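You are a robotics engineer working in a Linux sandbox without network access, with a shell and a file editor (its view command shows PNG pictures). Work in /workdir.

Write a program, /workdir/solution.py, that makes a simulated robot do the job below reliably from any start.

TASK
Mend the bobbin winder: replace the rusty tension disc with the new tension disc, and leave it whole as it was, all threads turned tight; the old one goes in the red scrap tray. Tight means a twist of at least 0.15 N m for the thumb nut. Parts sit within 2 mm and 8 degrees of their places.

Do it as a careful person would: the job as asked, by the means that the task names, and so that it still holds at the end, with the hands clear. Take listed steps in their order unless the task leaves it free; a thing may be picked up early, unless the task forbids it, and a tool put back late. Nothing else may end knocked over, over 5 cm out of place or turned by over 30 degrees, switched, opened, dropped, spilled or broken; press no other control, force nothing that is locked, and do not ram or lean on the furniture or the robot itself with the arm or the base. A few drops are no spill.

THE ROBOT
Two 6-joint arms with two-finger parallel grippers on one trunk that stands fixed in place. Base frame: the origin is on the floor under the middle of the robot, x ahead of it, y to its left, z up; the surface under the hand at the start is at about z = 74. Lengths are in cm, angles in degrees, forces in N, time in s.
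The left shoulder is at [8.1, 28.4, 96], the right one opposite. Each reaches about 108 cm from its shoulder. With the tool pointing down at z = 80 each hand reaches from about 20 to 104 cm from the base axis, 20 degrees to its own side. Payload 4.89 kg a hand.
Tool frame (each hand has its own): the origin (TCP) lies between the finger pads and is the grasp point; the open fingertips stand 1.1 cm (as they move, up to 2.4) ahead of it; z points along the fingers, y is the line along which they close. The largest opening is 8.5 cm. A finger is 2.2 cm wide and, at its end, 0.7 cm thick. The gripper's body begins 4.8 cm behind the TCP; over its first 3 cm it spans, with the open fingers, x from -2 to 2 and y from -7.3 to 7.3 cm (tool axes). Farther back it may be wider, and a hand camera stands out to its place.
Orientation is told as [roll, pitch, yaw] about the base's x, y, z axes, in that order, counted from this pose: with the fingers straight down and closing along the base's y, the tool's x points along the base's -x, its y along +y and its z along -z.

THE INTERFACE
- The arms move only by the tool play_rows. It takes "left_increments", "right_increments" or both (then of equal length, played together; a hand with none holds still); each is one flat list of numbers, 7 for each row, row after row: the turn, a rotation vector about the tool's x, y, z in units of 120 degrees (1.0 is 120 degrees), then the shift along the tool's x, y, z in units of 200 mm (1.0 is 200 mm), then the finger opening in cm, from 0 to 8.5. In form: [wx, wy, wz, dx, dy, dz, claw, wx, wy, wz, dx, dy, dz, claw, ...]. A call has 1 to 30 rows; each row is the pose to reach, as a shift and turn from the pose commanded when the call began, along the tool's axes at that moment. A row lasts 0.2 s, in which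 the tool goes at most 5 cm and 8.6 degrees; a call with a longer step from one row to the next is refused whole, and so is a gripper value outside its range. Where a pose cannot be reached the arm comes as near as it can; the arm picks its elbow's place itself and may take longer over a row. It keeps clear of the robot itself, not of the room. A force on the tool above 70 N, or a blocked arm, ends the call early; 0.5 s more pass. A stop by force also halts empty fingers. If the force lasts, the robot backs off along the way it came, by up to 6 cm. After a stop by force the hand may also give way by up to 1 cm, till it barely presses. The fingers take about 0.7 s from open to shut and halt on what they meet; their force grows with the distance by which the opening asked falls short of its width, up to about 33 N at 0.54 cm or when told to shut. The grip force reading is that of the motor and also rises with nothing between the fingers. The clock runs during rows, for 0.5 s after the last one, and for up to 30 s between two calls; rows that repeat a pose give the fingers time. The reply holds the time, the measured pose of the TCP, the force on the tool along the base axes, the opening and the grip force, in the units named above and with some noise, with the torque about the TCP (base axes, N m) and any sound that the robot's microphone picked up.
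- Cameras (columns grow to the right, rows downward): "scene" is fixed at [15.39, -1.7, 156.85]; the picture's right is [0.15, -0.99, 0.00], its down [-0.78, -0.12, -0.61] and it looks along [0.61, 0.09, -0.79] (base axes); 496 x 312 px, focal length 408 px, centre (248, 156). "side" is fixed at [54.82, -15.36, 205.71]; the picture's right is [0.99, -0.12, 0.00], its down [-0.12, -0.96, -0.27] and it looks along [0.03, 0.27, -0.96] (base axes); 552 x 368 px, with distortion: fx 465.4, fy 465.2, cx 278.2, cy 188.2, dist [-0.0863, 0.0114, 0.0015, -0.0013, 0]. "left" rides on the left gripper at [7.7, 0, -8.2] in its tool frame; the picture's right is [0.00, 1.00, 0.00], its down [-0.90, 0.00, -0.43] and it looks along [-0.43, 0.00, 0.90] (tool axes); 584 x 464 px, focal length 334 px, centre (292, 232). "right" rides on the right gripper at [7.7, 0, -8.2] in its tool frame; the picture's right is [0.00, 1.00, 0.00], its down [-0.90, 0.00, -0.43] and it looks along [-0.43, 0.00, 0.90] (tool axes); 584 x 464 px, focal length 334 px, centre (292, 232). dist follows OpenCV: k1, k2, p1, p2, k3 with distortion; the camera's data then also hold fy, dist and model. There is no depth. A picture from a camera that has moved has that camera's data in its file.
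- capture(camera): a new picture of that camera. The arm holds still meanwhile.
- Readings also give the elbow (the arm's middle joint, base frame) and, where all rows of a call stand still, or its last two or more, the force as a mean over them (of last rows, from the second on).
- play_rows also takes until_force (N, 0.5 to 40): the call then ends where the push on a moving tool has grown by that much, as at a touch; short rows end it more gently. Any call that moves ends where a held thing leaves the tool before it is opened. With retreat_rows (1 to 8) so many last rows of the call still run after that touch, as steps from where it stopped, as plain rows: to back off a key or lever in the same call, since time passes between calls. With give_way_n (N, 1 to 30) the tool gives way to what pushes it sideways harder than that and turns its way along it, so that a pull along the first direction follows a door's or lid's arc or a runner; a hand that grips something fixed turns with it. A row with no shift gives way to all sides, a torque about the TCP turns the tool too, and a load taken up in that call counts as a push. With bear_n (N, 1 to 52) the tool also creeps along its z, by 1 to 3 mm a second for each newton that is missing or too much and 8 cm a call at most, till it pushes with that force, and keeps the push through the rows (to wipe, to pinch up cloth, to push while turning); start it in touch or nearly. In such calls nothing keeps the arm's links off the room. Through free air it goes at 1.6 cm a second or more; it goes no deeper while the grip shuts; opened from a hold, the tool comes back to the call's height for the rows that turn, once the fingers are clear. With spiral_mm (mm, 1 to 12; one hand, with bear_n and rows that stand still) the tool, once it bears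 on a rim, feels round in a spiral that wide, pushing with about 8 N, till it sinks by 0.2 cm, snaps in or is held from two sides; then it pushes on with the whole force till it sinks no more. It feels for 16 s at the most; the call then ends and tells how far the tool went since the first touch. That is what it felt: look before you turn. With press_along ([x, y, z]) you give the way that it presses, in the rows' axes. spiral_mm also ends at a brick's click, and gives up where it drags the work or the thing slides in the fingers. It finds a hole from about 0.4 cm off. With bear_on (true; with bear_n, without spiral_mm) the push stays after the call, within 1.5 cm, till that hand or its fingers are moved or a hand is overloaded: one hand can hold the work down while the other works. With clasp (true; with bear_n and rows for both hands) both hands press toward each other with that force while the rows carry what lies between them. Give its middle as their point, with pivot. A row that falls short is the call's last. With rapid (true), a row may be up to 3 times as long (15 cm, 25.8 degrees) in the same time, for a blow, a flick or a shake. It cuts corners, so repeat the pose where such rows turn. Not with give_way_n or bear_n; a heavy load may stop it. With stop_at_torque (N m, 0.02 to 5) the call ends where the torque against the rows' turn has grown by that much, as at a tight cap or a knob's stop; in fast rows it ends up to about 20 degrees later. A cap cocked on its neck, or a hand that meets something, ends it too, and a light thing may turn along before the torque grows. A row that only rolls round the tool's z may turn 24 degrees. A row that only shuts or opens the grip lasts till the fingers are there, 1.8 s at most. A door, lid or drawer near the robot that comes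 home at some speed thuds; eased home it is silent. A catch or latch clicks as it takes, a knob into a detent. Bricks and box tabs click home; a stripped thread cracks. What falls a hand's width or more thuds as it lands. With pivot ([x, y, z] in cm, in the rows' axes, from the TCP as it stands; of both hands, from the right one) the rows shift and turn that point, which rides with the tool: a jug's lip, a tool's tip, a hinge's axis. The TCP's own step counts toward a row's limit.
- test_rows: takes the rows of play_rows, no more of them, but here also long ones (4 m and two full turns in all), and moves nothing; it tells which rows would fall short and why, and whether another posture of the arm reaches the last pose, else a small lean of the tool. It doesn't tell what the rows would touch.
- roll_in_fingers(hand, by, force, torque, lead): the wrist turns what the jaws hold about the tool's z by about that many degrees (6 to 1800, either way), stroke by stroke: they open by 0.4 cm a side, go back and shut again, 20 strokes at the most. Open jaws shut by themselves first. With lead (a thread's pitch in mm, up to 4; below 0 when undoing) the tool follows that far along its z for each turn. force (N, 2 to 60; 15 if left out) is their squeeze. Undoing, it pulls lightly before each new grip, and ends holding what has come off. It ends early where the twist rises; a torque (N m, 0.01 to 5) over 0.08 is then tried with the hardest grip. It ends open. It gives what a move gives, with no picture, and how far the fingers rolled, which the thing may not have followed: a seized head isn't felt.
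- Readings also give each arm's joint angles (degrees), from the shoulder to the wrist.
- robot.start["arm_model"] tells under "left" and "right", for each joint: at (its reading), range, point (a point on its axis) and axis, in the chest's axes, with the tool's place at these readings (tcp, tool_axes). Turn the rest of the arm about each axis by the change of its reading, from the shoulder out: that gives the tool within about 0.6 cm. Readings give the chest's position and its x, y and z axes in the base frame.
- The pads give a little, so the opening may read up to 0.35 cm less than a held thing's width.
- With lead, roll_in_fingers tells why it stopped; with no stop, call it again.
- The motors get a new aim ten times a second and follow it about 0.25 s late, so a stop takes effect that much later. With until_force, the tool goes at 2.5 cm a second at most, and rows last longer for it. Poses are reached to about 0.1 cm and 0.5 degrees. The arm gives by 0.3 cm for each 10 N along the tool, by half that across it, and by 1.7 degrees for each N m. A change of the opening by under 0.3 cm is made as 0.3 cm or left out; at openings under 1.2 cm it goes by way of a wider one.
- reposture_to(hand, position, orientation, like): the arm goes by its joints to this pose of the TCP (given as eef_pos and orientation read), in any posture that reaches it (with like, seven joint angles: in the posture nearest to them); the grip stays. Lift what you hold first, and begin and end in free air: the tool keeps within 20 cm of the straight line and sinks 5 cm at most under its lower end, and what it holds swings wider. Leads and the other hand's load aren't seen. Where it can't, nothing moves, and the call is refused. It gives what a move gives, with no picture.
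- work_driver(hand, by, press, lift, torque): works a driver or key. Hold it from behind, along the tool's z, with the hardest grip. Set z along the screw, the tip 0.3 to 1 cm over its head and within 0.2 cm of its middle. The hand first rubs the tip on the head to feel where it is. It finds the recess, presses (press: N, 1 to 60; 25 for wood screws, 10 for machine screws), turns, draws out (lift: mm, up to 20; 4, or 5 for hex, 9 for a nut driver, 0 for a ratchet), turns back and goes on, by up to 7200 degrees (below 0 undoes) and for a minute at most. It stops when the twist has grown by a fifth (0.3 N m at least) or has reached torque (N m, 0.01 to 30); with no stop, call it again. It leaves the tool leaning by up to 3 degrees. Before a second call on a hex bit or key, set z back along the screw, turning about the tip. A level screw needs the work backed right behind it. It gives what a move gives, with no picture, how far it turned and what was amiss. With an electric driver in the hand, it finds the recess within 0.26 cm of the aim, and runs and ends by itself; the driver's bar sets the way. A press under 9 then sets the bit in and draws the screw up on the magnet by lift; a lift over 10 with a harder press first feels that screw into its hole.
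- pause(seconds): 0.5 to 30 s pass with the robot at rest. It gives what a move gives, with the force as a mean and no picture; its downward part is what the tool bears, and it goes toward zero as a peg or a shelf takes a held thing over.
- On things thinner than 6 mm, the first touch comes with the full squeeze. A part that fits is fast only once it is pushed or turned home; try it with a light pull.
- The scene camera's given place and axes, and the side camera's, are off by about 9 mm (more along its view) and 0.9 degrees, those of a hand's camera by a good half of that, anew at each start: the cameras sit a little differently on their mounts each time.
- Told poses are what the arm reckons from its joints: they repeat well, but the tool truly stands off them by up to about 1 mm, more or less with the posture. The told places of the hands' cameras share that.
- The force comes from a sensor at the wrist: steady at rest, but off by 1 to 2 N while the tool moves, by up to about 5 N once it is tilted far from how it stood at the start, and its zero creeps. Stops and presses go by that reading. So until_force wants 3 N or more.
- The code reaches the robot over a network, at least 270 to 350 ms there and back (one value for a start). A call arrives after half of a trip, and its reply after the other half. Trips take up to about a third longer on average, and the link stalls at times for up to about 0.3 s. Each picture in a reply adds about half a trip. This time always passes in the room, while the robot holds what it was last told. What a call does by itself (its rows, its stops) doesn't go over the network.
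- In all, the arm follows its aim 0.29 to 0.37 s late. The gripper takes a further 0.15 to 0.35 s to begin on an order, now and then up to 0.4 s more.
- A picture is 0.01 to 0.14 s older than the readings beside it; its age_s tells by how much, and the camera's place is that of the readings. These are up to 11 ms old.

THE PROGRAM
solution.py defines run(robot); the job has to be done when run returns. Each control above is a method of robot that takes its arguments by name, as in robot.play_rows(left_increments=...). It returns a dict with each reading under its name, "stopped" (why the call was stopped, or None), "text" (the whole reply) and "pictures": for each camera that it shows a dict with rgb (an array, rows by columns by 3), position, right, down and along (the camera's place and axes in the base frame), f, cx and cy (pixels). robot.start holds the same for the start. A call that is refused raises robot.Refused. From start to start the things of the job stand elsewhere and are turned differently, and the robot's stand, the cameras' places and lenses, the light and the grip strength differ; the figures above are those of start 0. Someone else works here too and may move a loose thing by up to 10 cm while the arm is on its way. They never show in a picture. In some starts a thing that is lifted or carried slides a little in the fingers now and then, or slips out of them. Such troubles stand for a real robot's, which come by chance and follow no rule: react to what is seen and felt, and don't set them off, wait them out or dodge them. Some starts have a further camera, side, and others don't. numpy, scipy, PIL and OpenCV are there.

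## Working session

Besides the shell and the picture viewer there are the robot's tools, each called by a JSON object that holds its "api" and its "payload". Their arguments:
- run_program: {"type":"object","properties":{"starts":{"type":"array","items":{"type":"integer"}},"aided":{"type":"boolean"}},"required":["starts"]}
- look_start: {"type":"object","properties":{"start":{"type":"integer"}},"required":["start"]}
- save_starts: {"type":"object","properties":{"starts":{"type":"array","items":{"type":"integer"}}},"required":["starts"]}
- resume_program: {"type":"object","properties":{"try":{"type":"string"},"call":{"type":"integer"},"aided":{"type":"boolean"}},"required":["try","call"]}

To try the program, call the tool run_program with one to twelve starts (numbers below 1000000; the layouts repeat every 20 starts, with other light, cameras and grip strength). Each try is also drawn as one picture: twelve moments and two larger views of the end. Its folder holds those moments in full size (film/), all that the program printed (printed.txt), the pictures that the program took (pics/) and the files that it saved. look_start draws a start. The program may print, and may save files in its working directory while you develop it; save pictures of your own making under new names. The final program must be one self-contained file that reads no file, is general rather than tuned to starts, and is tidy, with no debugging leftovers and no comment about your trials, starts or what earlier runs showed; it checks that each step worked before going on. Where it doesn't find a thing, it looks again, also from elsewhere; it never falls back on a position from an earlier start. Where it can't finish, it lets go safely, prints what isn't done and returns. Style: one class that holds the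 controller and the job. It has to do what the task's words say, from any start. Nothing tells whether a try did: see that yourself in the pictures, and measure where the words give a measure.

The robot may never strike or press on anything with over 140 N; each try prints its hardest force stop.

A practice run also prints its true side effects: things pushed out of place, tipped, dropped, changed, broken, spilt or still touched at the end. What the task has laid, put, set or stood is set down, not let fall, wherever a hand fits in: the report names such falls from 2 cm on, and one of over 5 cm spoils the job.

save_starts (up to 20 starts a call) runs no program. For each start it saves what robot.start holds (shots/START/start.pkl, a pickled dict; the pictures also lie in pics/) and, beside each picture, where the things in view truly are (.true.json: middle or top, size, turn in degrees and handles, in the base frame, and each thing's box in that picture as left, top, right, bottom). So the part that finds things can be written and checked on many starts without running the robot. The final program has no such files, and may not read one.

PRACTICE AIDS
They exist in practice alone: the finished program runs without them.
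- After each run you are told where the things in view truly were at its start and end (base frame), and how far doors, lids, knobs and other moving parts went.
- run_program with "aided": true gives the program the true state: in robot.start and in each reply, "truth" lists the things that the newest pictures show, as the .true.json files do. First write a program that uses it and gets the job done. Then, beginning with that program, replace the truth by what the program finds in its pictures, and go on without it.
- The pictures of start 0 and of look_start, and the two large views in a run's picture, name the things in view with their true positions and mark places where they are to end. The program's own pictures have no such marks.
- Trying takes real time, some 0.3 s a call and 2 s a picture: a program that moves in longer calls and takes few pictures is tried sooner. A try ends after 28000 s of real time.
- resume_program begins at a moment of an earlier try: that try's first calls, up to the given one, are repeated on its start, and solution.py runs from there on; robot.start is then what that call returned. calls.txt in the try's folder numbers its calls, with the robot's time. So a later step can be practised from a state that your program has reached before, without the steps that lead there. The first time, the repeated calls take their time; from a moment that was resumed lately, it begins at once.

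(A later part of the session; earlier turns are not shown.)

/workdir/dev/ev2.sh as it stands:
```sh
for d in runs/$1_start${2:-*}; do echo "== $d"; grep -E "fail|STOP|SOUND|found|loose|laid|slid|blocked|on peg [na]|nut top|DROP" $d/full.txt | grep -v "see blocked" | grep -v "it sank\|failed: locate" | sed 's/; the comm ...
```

```bash
cd /workdir; sh dev/ev2.sh 036 12 108 | head -40;  sh dev/ev2.sh 036 7 108 | head -28; sh dev/ev2.sh 036 10 108 | sed -n '1,14p;30,70p'; grep -h "loose grip" runs/036_*/full.txt | grep -E "yaw (8|9|10)[0-9] " | cut -d: -f2 | cut -c1-64
```

```text
== runs/036_start12
DROP new disc -5 -19
153 found#1 new disc: [ -6.2 -19.1   0.3] tilt 2 az -90 s 1.76 sss [('tensi', 180)]
182 slid new disc: e -0.06 -25.67 up +0.03 F [1. 1. 1.] gap 3.28 yaw -90  4 
201 found#2 new disc: [ -5.  -19.1   0.2] tilt 2 az -90 s 1.78 sss [('tensi', 180)]
242 slid new disc: e -0.04 -0.04 up -0.04 F [-2.  0.  4.] gap 3.36 yaw -90 
262 found#3 new disc: [ 20.1 -18.9   0.2] tilt 2 az -90 s 1.82 sss []
293 slid new disc: e -0.04 +0.02 up -0.06 F [-1.  4.  5.] gap 3.39 yaw 2 
314 found#4 new disc: [20.6 -8.6  0.2] tilt 2 az -90 s 1.76 sss [('tensi', 180)]
353 loose grip new disc: e -0.00 -0.03 up +0.01 F [-0.  2.  4.] gap 2.52 yaw 95 
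    see on peg new disc [('tensi', 75.9, 180)]
DROP as upper 10 0
499 found#5 as upper: [ 7.4 -0.   0.5] tilt 169 az -102 s 1.86 sss [('tensi', 173)]
534 slid as upper: e -0.64 -0.02 up +0.62 F [-1. -0. -0.] gap 3.31 yaw -58 
553 found#6 as upper: [19.6 -9.2  1.6] tilt 113 az -90 s 0.26 sss []
602 found#7 as upper: [ 7.4 -0.   0.5] tilt 169 az -102 s 1.82 sss [('tensi', 173)]
633 slid as upper: e -0.65 -0.00 up +0.70 F [-0.  1. -0.] gap 3.36 yaw -58 
652 found#8 as upper: [20.1 -9.3  1.2] tilt 65 az 85 s 0.29 sss []
701 found#9 as upper: [7.4 0.  0.5] tilt 2 az 90 s 1.80 sss [('tensi', 173)]
731 loose grip as upper: e +0.01 +0.05 up +0.25 F [2. 0. 2.] gap 2.0 yaw -140 
750 found#10 as upper: [7.5 0.  0.3] tilt 178 az 0 s 1.60 sss [('tensi', 180)]
782 slid as upper: e -0.72 -0.03 up +0.73 F [ 0.  0. -0.] gap 3.31 yaw -58 
802 found#11 as upper: [19.8 -9.4  1.7] tilt 65 az 85 s 0.26 sss []
851 found#12 as upper: [7.5 0.  0.3] tilt 169 az 90 s 1.57 sss [('tensi', 180)]
884 slid as upper: e -0.70 -0.04 up +0.71 F [-1.  1. -1.] gap 3.31 yaw -58 
904 found#13 as upper: [ 19.7 -10.1   1.8] tilt 115 az -93 s 0.29 sss []
953 found#14 as upper: [7.5 0.  0.3] tilt 178 az 0 s 1.62 sss [('tensi', 180)]
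985 slid as upper: e -0.68 -0.02 up +0.66 F [-1. -0. -0.] gap 3.28 yaw -58 
1005 found#15 as upper: [20.  -7.9  1.3] tilt 65 az 85 s 0.27 sss []
1054 found#16 as upper: [7.5 0.  0.3] tilt 178 az 0 s 1.63 sss [('tensi', 180)]
1086 slid as upper: e -0.62 +0.08 up +0.70 F [-0.  1. -1.] gap 3.31 yaw -58 
1106 found#17 as upper: [19.9 -8.2  1.4] tilt 65 az 87 s 0.25 sss []
1155 found#18 as upper: [7.5 0.  0.3] tilt 178 az 45 s 1.56 sss [('tensi', 180)]
1186 slid as upper: e -0.73 -0.08 up +0.70 F [-1.  1. -0.] gap 3.28 yaw -58 
1205 found#19 as upper: [19.8 -9.7  1.5] tilt 115 az -100 s 0.28 sss []
1254 found#20 as upper: [7.5 0.1 0.3] tilt 178 az 0 s 1.63 sss [('tensi', 180)]
1286 slid as upper: e -0.67 -0.02 up +0.73 F [ 0.  0. -0.] gap 3.28 yaw -58 
1306 found#21 as upper: [19.9 -6.7  1.2] tilt 65 az 82 s 0.27 sss []
1355 found#22 as upper: [7.5 0.  0.3] tilt 178 az 90 s 1.67 sss [('tensi', 180)]
1389 slid as upper: e -0.69 -0.00 up +0.73 F [ 1.  1. -0.] gap 3.36 yaw -58 
== runs/036_start7
DROP new disc 10 0
154 found#1 new disc: [ 8.3 -0.3  0.3] tilt 2 az -135 s 1.61 sss [('tensi', 180)]
190 slid new disc: e -0.69 -0.01 up +0.22 F [-0. -0. -0.] gap 3.27 yaw -12 
209 found#2 new disc: [20.  -9.9  1.4] tilt 115 az -94 s 0.29 sss []
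256 found#3 new disc: [ 8.2 -0.4  0.3] tilt 2 az -135 s 1.65 sss [('tensi', 180)]
290 slid new disc: e -0.74 -0.08 up +0.23 F [-0. -1.  0.] gap 3.27 yaw -13 
309 found#4 new disc: [20.1 -9.8  1.1] tilt 115 az -102 s 0.31 sss []
355 found#5 new disc: [ 8.3 -0.3  0.3] tilt 2 az -45 s 1.58 sss [('tensi', 180)]
387 slid new disc: e -0.76 +0.04 up +0.19 F [-0. -0.  0.] gap 3.27 yaw -12 
406 found#6 new disc: [20.2 -8.8  1.1] tilt 115 az -99 s 0.28 sss []
453 found#7 new disc: [ 8.3 -0.4  0.3] tilt 2 az -135 s 1.58 sss [('tensi', 180)]
487 slid new disc: e -0.70 +0.02 up +0.24 F [-0. -0.  0.] gap 3.35 yaw -12 
506 found#8 new disc: [19.8 -7.5  1.2] tilt 113 az -89 s 0.28 sss []
553 found#9 new disc: [ 8.4 -0.4  0.2] tilt 2 az -135 s 1.63 sss [('tensi', 180)]
588 slid new disc: e -0.75 -0.06 up +0.13 F [-3. -3. 12.] gap 3.35 yaw -12 
607 found#10 new disc: [20.  -7.6  0.2] tilt 2 az -135 s 1.73 sss []
640 loose grip new disc: e +0.01 -0.03 up +0.01 F [-1.  3.  4.] gap 2.52 yaw 87 
    see on peg new disc [('tensi', 75.9, 180)]
DROP as upper 5 -8
778 found#11 as upper: [ 4.8 -8.3  0.2] tilt 178 az 45 s 1.67 sss [('tensi', 180)]
812 slid as upper: e -0.01 +0.05 up -0.07 F [-4. -0.  6.] gap 3.27 yaw -45 
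830 found#12 as upper: [20.1 -8.   0.3] tilt 178 az 45 s 1.72 sss [('tensi', 180)]
863 loose grip as upper: e -0.00 -0.02 up +0.04 F [-1.  4.  9.] gap 2.55 yaw 87 
878 laid as upper: e -0.33 -0.01 up +0.55 F [-1. -1.  1.] gap 2.55 yaw 87  3 
903 found#13 as upper: [20.  -7.9  0.5] tilt 2 az 45 s 1.81 sss [('tensi', 0)]
932 loose grip as upper: e -0.05 +0.02 up +0.05 F [-0.  0.  3.] gap 2.0 yaw -40 
952 found#14 as upper: [19.2 -7.2  1.4] tilt 62 az 84 s 0.29 sss []
== runs/036_start10
DROP new disc -16 -3
151 found#1 new disc: [-18.   -4.1   0.4] tilt 167 az 45 s 1.70 sss [('tensi', 180)]
180 loose grip new disc: e -0.02 -0.01 up +0.34 F [-0.  1.  2.] gap 1.73 yaw -90  2 (left hand): the held th
200 found#2 new disc: [-18.2  -4.1   0.3] tilt 2 az -135 s 1.79 sss [('tensi', 180)]
228 slid new disc: e -0.70 -0.08 up -0.02 F [ 2. -2.  5.] gap 3.33 yaw 45 
249 found#3 new disc: [-18.1  -8.    0.3] tilt 2 az -135 s 1.81 sss [('tensi', 180)]
280 slid new disc: e -0.01 -32.26 up -0.08 F [0. 1. 2.] gap 3.39 yaw -45  15
299 found#4 new disc: [-11.9  -7.8   0.2] tilt 2 az -135 s 1.76 sss [('tensi', 180)]
339 slid new disc: e +0.02 -8.66 up +0.22 F [-0.  1.  1.] gap 3.33 yaw -44  10
358 found#5 new disc: [10.2 -7.9  0.2] tilt 2 az -135 s 1.77 sss []
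390 slid new disc: e +0.02 +0.03 up -0.01 F [-3. -1.  6.] gap 3.39 yaw -43 
409 found#6 new disc: [20.  -8.1  0.2] tilt 2 az -135 s 1.79 sss []
447 loose grip new disc: e +0.07 -0.07 up +0.04 F [ 0. -1. -2.] gap 2.56 yaw 97 
946 loose grip new disc: e +0.07 -0.01 up +0.03 F [ 0. -2. -2.] gap 2.53 yaw 97 
962 laid new disc: e -0.37 +0.04 up +0.56 F [-0.  2.  2.] gap 2.53 yaw 97  3 
988 found#12 new disc: [22.1 -9.8  0.9] tilt 139 az 44 s 1.21 sss [('tensi', 0)]
1036 found#13 new disc: [22.3 -9.6  0.4] tilt 180 az 45 s 1.85 sss [('tensi', 0)]
1070 loose grip new disc: e +0.07 -0.05 up +0.03 F [-1. -1.  1.] gap 2.56 yaw 98 
1085 laid new disc: e -0.37 +0.02 up +0.57 F [-0.  1.  2.] gap 2.56 yaw 97  3 
1111 found#14 new disc: [19.9 -7.9  0.2] tilt 2 az -135 s 1.77 sss [('tensi', 180)]
1145 loose grip new disc: e +0.06 -0.03 up +0.07 F [-1. -1. -2.] gap 2.53 yaw 97 
    see on peg new disc [('tensi', 75.9, 180)]
DROP new disc -10 -8
1286 found#15 new disc: [-10.7  -8.6   0.3] tilt 2 az -135 s 1.79 sss []
1332 slid new disc: e -0.04 -0.03 up +0.21 F [-5. -3. 16.] gap 3.47 yaw -46 
1351 found#16 new disc: [19.4 -8.4  0.2] tilt 2 az -135 s 1.80 sss []
1386 loose grip new disc: e +0.05 -0.03 up +0.08 F [-1. -2. -0.] gap 2.53 yaw 97 
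1437 found#17 new disc: [ 18.9 -10.9   1.3] tilt 115 az -94 s 0.24 sss []
1485 found#18 new disc: [ 10.8 -12.7   1.6] tilt 28 az -49 s 2.47 sss [('tensi', 156)]
1524 slid new disc: e -0.68 -0.01 up -0.10 F [-1.  0. -2.] gap 3.28 yaw -70 
1543 found#19 new disc: [ 19.9 -10.2   1.1] tilt 65 az 86 s 0.23 sss []
1591 found#20 new disc: [ 13.6 -10.    0.3] tilt 2 az -45 s 1.71 sss [('tensi', 180)]
1621 slid new disc: e -0.76 +0.00 up -0.03 F [-1. -2.  5.] gap 3.36 yaw -60 
1640 found#21 new disc: [20.  -8.3  0.2] tilt 2 az -135 s 1.78 sss []
1672 loose grip new disc: e +0.05 +0.05 up +0.07 F [-2. -0.  2.] gap 2.53 yaw 96 
    see on peg new disc [('tensi', 75.9, 180)]
 e -0.02 -0.02 up +0.03 F [-1.  1. -3.] gap 2.53 yaw 90 
 e -0.06 -0.04 up +0.07 F [-2.  2. -1.] gap 2.53 yaw 91 
 e -0.04 +0.02 up +0.04 F [-2.  1. -3.] gap 2.6 yaw 91 
 e -0.02 +0.03 up +0.01 F [-1.  1. -3.] gap 2.53 yaw 91 
 e -0.01 +0.00 up -0.00 F [-1.  1. -3.] gap 2.55 yaw 91 
 e -0.04 -0.03 up +0.05 F [-1.  2. -0.] gap 2.53 yaw 90 
 e +0.07 -0.07 up +0.04 F [ 0. -1. -2.] gap 2.56 yaw 97 
 e +0.06 +0.02 up +0.05 F [ 0. -1. -2.] gap 2.56 yaw 97 
 e +0.07 -0.01 up +0.03 F [ 0. -2. -2.] gap 2.53 yaw 97 
 e +0.07 -0.05 up +0.03 F [-1. -1.  1.] gap 2.56 yaw 98 
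 e +0.06 -0.03 up +0.07 F [-1. -1. -2.] gap 2.53 yaw 97 
 e +0.05 -0.03 up +0.08 F [-1. -2. -0.] gap 2.53 yaw 97 
 e +0.05 +0.05 up +0.07 F [-2. -0.  2.] gap 2.53 yaw 96 
 e -0.00 -0.03 up +0.01 F [-0.  2.  4.] gap 2.52 yaw 95 
 e +0.08 -0.02 up +0.06 F [-1.  2.  3.] gap 2.57 yaw 96 
 e +0.10 -0.04 up +0.02 F [-0.  1.  3.] gap 2.52 yaw 95 
 e +0.07 +0.03 up +0.04 F [0. 3. 2.] gap 2.52 yaw 95 
 e +0.08 -0.06 up +0.04 F [-0.  2.  2.] gap 2.57 yaw 96 
 e +0.07 -0.01 up +0.08 F [-0.  2.  2.] gap 2.52 yaw 96 
 e +0.08 +0.07 up +0.07 F [0. 2. 2.] gap 2.52 yaw 95 
 e +0.09 -0.02 up +0.03 F [1. 2. 3.] gap 2.52 yaw 96 
 e +0.01 -0.03 up +0.01 F [-1.  3.  4.] gap 2.52 yaw 87 
 e -0.00 -0.02 up +0.04 F [-1.  4.  9.] gap 2.55 yaw 87 
 e +0.02 +0.01 up +0.00 F [-1.  3.  5.] gap 2.55 yaw 87 
 e +0.01 -0.03 up +0.03 F [-0.  3.  5.] gap 2.52 yaw 87 
 e +0.03 +0.03 up +0.01 F [-0.  3.  4.] gap 2.55 yaw 88 
 e +0.00 -0.06 up +0.06 F [-2.  3.  9.] gap 2.52 yaw 87 
 e +0.01 +0.04 up +0.05 F [-1.  2.  4.] gap 2.52 yaw 87 
```

```bash
cd /workdir; grep -A8 "^1386" runs/036_start10/full.txt | cut -c1-150; grep -A3 "^932" runs/036_start7/full.txt | cut -c1-130; grep -h -B1 "loose grip" runs/036_*/full.txt | grep -v "^--" | paste - - | grep -vE "yaw (8|9|10)[0-9] " | sed 's/found#//; s/loose grip//' | cut -c1-170; grep -c blocked runs/036_*/full.txt; grep -h "threaded.*yaw [89]" runs/036_*/full.txt | cut -c1-90
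```

```text
1386 loose grip new disc: e +0.05 -0.03 up +0.08 F [-1. -2. -0.] gap 2.53 yaw 97 
    see over new disc [('tensi', 75.4, 158)]
1420 grip new disc: e -0.07 -0.07 up +0.28 F [-2. -2.  4.] gap 2.0 yaw -45 
1437 found#17 new disc: [ 18.9 -10.9   1.3] tilt 115 az -94 s 0.24 sss []
1485 found#18 new disc: [ 10.8 -12.7   1.6] tilt 28 az -49 s 2.47 sss [('tensi', 156)]
1524 slid new disc: e -0.68 -0.01 up -0.10 F [-1.  0. -2.] gap 3.28 yaw -70 
1543 found#19 new disc: [ 19.9 -10.2   1.1] tilt 65 az 86 s 0.23 sss []
1591 found#20 new disc: [ 13.6 -10.    0.3] tilt 2 az -45 s 1.71 sss [('tensi', 180)]
1621 slid new disc: e -0.76 +0.00 up -0.03 F [-1. -2.  5.] gap 3.36 yaw -60 
932 loose grip as upper: e -0.05 +0.02 up +0.05 F [-0.  0.  3.] gap 2.0 yaw -40 
952 found#14 as upper: [19.2 -7.2  1.4] tilt 62 az 84 s 0.29 sss []
998 found#15 as upper: [14.9 -1.2  0.4] tilt 2 az -135 s 2.26 sss [('tensi', 0)]
1025 loose grip as upper: e -0.01 -0.01 up +0.01 F [0. 0. 3.] gap 2.52 yaw -40 
620 7 as upper: [20.8 -8.2  0.5] tilt 0 az 45 s 1.82 sss [('tensi', 0)]	648  as upper: e +0.01 +0.02 up +0.02 F [-0. -0.  4.] gap 2.6 yaw -40 
746 8 new disc: [ 4.4 -8.   0.4] tilt 180 az 45 s 2.21 sss [('tensi', 0)]	776  new disc: e -0.05 +0.04 up +0.03 F [-1. -0.  3.] gap 2.53 yaw -40 
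1063 11 new disc: [-10.3  -7.6   0.5] tilt 178 az 45 s 2.10 sss [('tensi', 0)]	1091  new disc: e -0.04 +0.10 up +0.04 F [-1.  0.  3.] gap 2.53 yaw -40 
151 1 new disc: [-18.   -4.1   0.4] tilt 167 az 45 s 1.70 sss [('tensi', 180)]	180  new disc: e -0.02 -0.01 up +0.34 F [-0.  1.  2.] gap 1.73 yaw -90 stopped in row 2 (le
721 9 as upper: [20.3 -7.8  0.5] tilt 2 az 45 s 1.85 sss [('tensi', 0)]	751  as upper: e -0.04 +0.01 up +0.04 F [-1. -0.  5.] gap 2.59 yaw -40 
842 10 new disc: [-15.6  -3.    0.5] tilt 178 az 45 s 2.31 sss [('tensi', 0)]	869  new disc: e -0.05 -0.04 up +0.05 F [-0.  0.  2.] gap 2.53 yaw 10 
701 9 as upper: [7.4 0.  0.5] tilt 2 az 90 s 1.80 sss [('tensi', 173)]	731  as upper: e +0.01 +0.05 up +0.25 F [2. 0. 2.] gap 2.0 yaw -140 
149 1 new disc: [-1.8 -8.4  0.4] tilt 178 az 90 s 2.32 sss [('tensi', 0)]	175  new disc: e +0.01 -0.01 up +0.02 F [ 0. -0.  8.] gap 2.6 yaw -90 
602 6 as upper: [20.4 -7.7  0.3] tilt 2 az 0 s 2.08 sss [('tensi', 0)]	634  as upper: e +0.02 -0.02 up +0.02 F [1. 0. 6.] gap 2.52 yaw -90 
741 7 new disc: [11.9 -7.2  0.4] tilt 178 az 90 s 2.49 sss [('tensi', 0)]	768  new disc: e -0.08 -0.03 up +0.03 F [1. 0. 4.] gap 2.52 yaw -90 
1063 10 new disc: [ 7.5 -7.8  0.3] tilt 178 az 90 s 2.43 sss [('tensi', 0)]	1092  new disc: e -0.00 +0.00 up +0.04 F [2. 1. 6.] gap 2.52 yaw -90 
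903 13 as upper: [20.  -7.9  0.5] tilt 2 az 45 s 1.81 sss [('tensi', 0)]	932  as upper: e -0.05 +0.02 up +0.05 F [-0.  0.  3.] gap 2.0 yaw -40 
998 15 as upper: [14.9 -1.2  0.4] tilt 2 az -135 s 2.26 sss [('tensi', 0)]	1025  as upper: e -0.01 -0.01 up +0.01 F [0. 0. 3.] gap 2.52 yaw -40 
1065 16 as upper: [20.5 -8.2  0.4] tilt 2 az 45 s 1.82 sss [('tensi', 0)]	1094  as upper: e -0.07 -0.01 up +0.01 F [-0.  0.  3.] gap 2.52 yaw -40 
1186 17 new disc: [ -9.4 -13.2   1.2] tilt 178 az 45 s 2.74 sss [('tensi', 0)]	1213  new disc: e -0.00 +0.05 up +0.04 F [-0.  0.  3.] gap 2.52 yaw -110 
1494 20 new disc: [ 2.6 -8.1  0.4] tilt 180 az 45 s 2.22 sss [('tensi', 0)]	1520  new disc: e -0.03 -0.01 up +0.01 F [-0. -0.  3.] gap 2.52 yaw -40 
runs/036_start0/full.txt:0
runs/036_start10/full.txt:0
runs/036_start12/full.txt:0
runs/036_start19/full.txt:0
runs/036_start2/full.txt:0
runs/036_start7/full.txt:0
273 threaded new disc: e +0.34 +0.08 up +0.17 F [-1.  0. -3.] gap 2.53 yaw 91 stopped in r
946 threaded new disc: e +0.36 +0.00 up +0.17 F [-1.  1. -2.] gap 2.53 yaw 91 stopped in r
1267 threaded new disc: e +0.79 +0.06 up +0.36 F [-1.  2. -3.] gap 2.53 yaw 91 stopped in 
471 threaded new disc: e +0.35 -0.00 up +0.21 F [ 0. -1. -1.] gap 2.56 yaw 97 stopped in r
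1158 threaded new disc: e +0.34 -0.06 up +0.19 F [ 0. -2. -2.] gap 2.53 yaw 97 stopped in 
1696 threaded new disc: e +0.36 -0.07 up +0.15 F [-0. -1. -2.] gap 2.53 yaw 97 stopped in 
372 threaded new disc: e +0.79 +0.08 up +0.35 F [-4.  1.  1.] gap 2.52 yaw 96 stopped in r
349 threaded new disc: e +0.35 -0.01 up +0.16 F [0. 2. 4.] gap 2.52 yaw 96 stopped in row 
943 threaded new disc: e +0.34 +0.00 up +0.17 F [-0.  2.  2.] gap 2.52 yaw 95 stopped in r
1271 threaded new disc: e +0.36 +0.00 up +0.15 F [0. 2. 3.] gap 2.52 yaw 96 stopped in row
663 threaded new disc: e +0.38 +0.00 up +0.16 F [-1.  3.  3.] gap 2.52 yaw 87 stopped in r
1373 threaded new disc: e +0.40 -0.03 up +0.14 F [-1.  3.  3.] gap 2.52 yaw 87 stopped in 
1754 threaded new disc: e +0.37 -0.03 up +0.18 F [-1.  3.  3.] gap 2.52 yaw 87 stopped in 
```

```bash
cd /workdir && ls -la . src dev && wc -l src/*.py
```

```text
.:
total 104
drwxr-xr-x  10 agent agent  4096 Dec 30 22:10 .
drwxr-xr-x  22 root  root   4096 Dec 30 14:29 ..
drwxr-xr-x   2 agent agent  4096 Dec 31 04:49 __pycache__
drwxr-xr-x   2 agent agent  4096 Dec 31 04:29 dev
drwxr-xr-x   2 agent agent  4096 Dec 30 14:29 pics
drwxr-xr-x 108 agent agent  4096 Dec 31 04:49 runs
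drwxr-xr-x  42 agent agent  4096 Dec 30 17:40 shots
-rw-r--r--   1 agent agent 59511 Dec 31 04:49 solution.py
drwxr-xr-x   2 agent agent  4096 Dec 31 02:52 src
drwxr-xr-x   3 agent agent  4096 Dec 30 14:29 start0
drwxr-xr-x   2 agent agent  4096 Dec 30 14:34 v

dev:
total 188
drwxr-xr-x  2 agent agent 4096 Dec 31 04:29 .
drwxr-xr-x 10 agent agent 4096 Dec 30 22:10 ..
-rw-r--r--  1 agent agent 2551 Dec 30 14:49 ba.py
-rw-r--r--  1 agent agent 3795 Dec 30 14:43 base.py
-rw-r--r--  1 agent agent   78 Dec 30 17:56 build.sh
-rw-r--r--  1 agent agent 8009 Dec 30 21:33 e_job_v1.txt
-rw-r--r--  1 agent agent  181 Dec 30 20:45 ev.sh
-rw-r--r--  1 agent agent  277 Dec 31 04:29 ev2.sh
-rw-r--r--  1 agent agent  918 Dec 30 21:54 exp.sh
-rw-r--r--  1 agent agent 6653 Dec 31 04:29 f_loose_v1.txt
-rw-r--r--  1 agent agent  144 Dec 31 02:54 final.sh
-rw-r--r--  1 agent agent 1656 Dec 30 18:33 lib.py
-rw-r--r--  1 agent agent  146 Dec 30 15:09 pr.sh
-rw-r--r--  1 agent agent 1083 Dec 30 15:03 sheet.py
-rw-r--r--  1 agent agent 1425 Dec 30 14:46 t1.py
-rw-r--r--  1 agent agent 1835 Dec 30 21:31 t10.py
-rw-r--r--  1 agent agent  333 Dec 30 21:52 t11.py
-rw-r--r--  1 agent agent  452 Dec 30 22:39 t12.py
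-rw-r--r--  1 agent agent  528 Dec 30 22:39 t13.py
-rw-r--r--  1 agent agent 1145 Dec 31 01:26 t14.py
-rw-r--r--  1 agent agent  830 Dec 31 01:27 t15.py
-rw-r--r--  1 agent agent  432 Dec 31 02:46 t16.py
-rw-r--r--  1 agent agent  891 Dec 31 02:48 t17.py
-rw-r--r--  1 agent agent 1034 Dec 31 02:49 t18.py
-rw-r--r--  1 agent agent  852 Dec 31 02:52 t19.py
-rw-r--r--  1 agent agent 1564 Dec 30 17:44 t2.py
-rw-r--r--  1 agent agent 1164 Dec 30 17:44 t3.py
-rw-r--r--  1 agent agent  627 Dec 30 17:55 t4.py
-rw-r--r--  1 agent agent  630 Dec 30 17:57 t5.py
-rw-r--r--  1 agent agent  694 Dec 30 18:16 t6.py
-rw-r--r--  1 agent agent  390 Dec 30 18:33 t7.py
-rw-r--r--  1 agent agent  921 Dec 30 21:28 t8.py
-rw-r--r--  1 agent agent 1354 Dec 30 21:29 t9.py
-rw-r--r--  1 agent agent 4296 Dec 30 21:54 tail_drop.py
-rw-r--r--  1 agent agent  213 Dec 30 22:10 tail_final.py
-rw-r--r--  1 agent agent 2899 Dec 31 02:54 tail_full.py
-rw-r--r--  1 agent agent 4176 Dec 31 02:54 tail_loose.py
-rw-r--r--  1 agent agent  931 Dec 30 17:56 tail_survey.py
-rw-r--r--  1 agent agent  245 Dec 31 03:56 x.sh
-rw-r--r--  1 agent agent 1049 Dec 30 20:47 x1.py
-rw-r--r--  1 agent agent 1062 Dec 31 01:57 x2.py
-rw-r--r--  1 agent agent 2482 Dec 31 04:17 x3.py
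-rw-r--r--  1 agent agent 1341 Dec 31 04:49 x4.py

src:
total 72
drwxr-xr-x  2 agent agent  4096 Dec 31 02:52 .
drwxr-xr-x 10 agent agent  4096 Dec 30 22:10 ..
-rw-r--r--  1 agent agent  4035 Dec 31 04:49 a_head.py
-rw-r--r--  1 agent agent  2991 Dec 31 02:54 b_geo.py
-rw-r--r--  1 agent agent 14688 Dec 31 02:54 c_vis.py
-rw-r--r--  1 agent agent 10757 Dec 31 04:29 d_ctl.py
-rw-r--r--  1 agent agent  9923 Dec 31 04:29 e_job.py
-rw-r--r--  1 agent agent 10101 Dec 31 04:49 f_loose.py
-rw-r--r--  1 agent agent  3135 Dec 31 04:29 g_main.py
   76 src/a_head.py
   85 src/b_geo.py
  289 src/c_vis.py
  236 src/d_ctl.py
  216 src/e_job.py
  186 src/f_loose.py
   77 src/g_main.py
 1165 total
```

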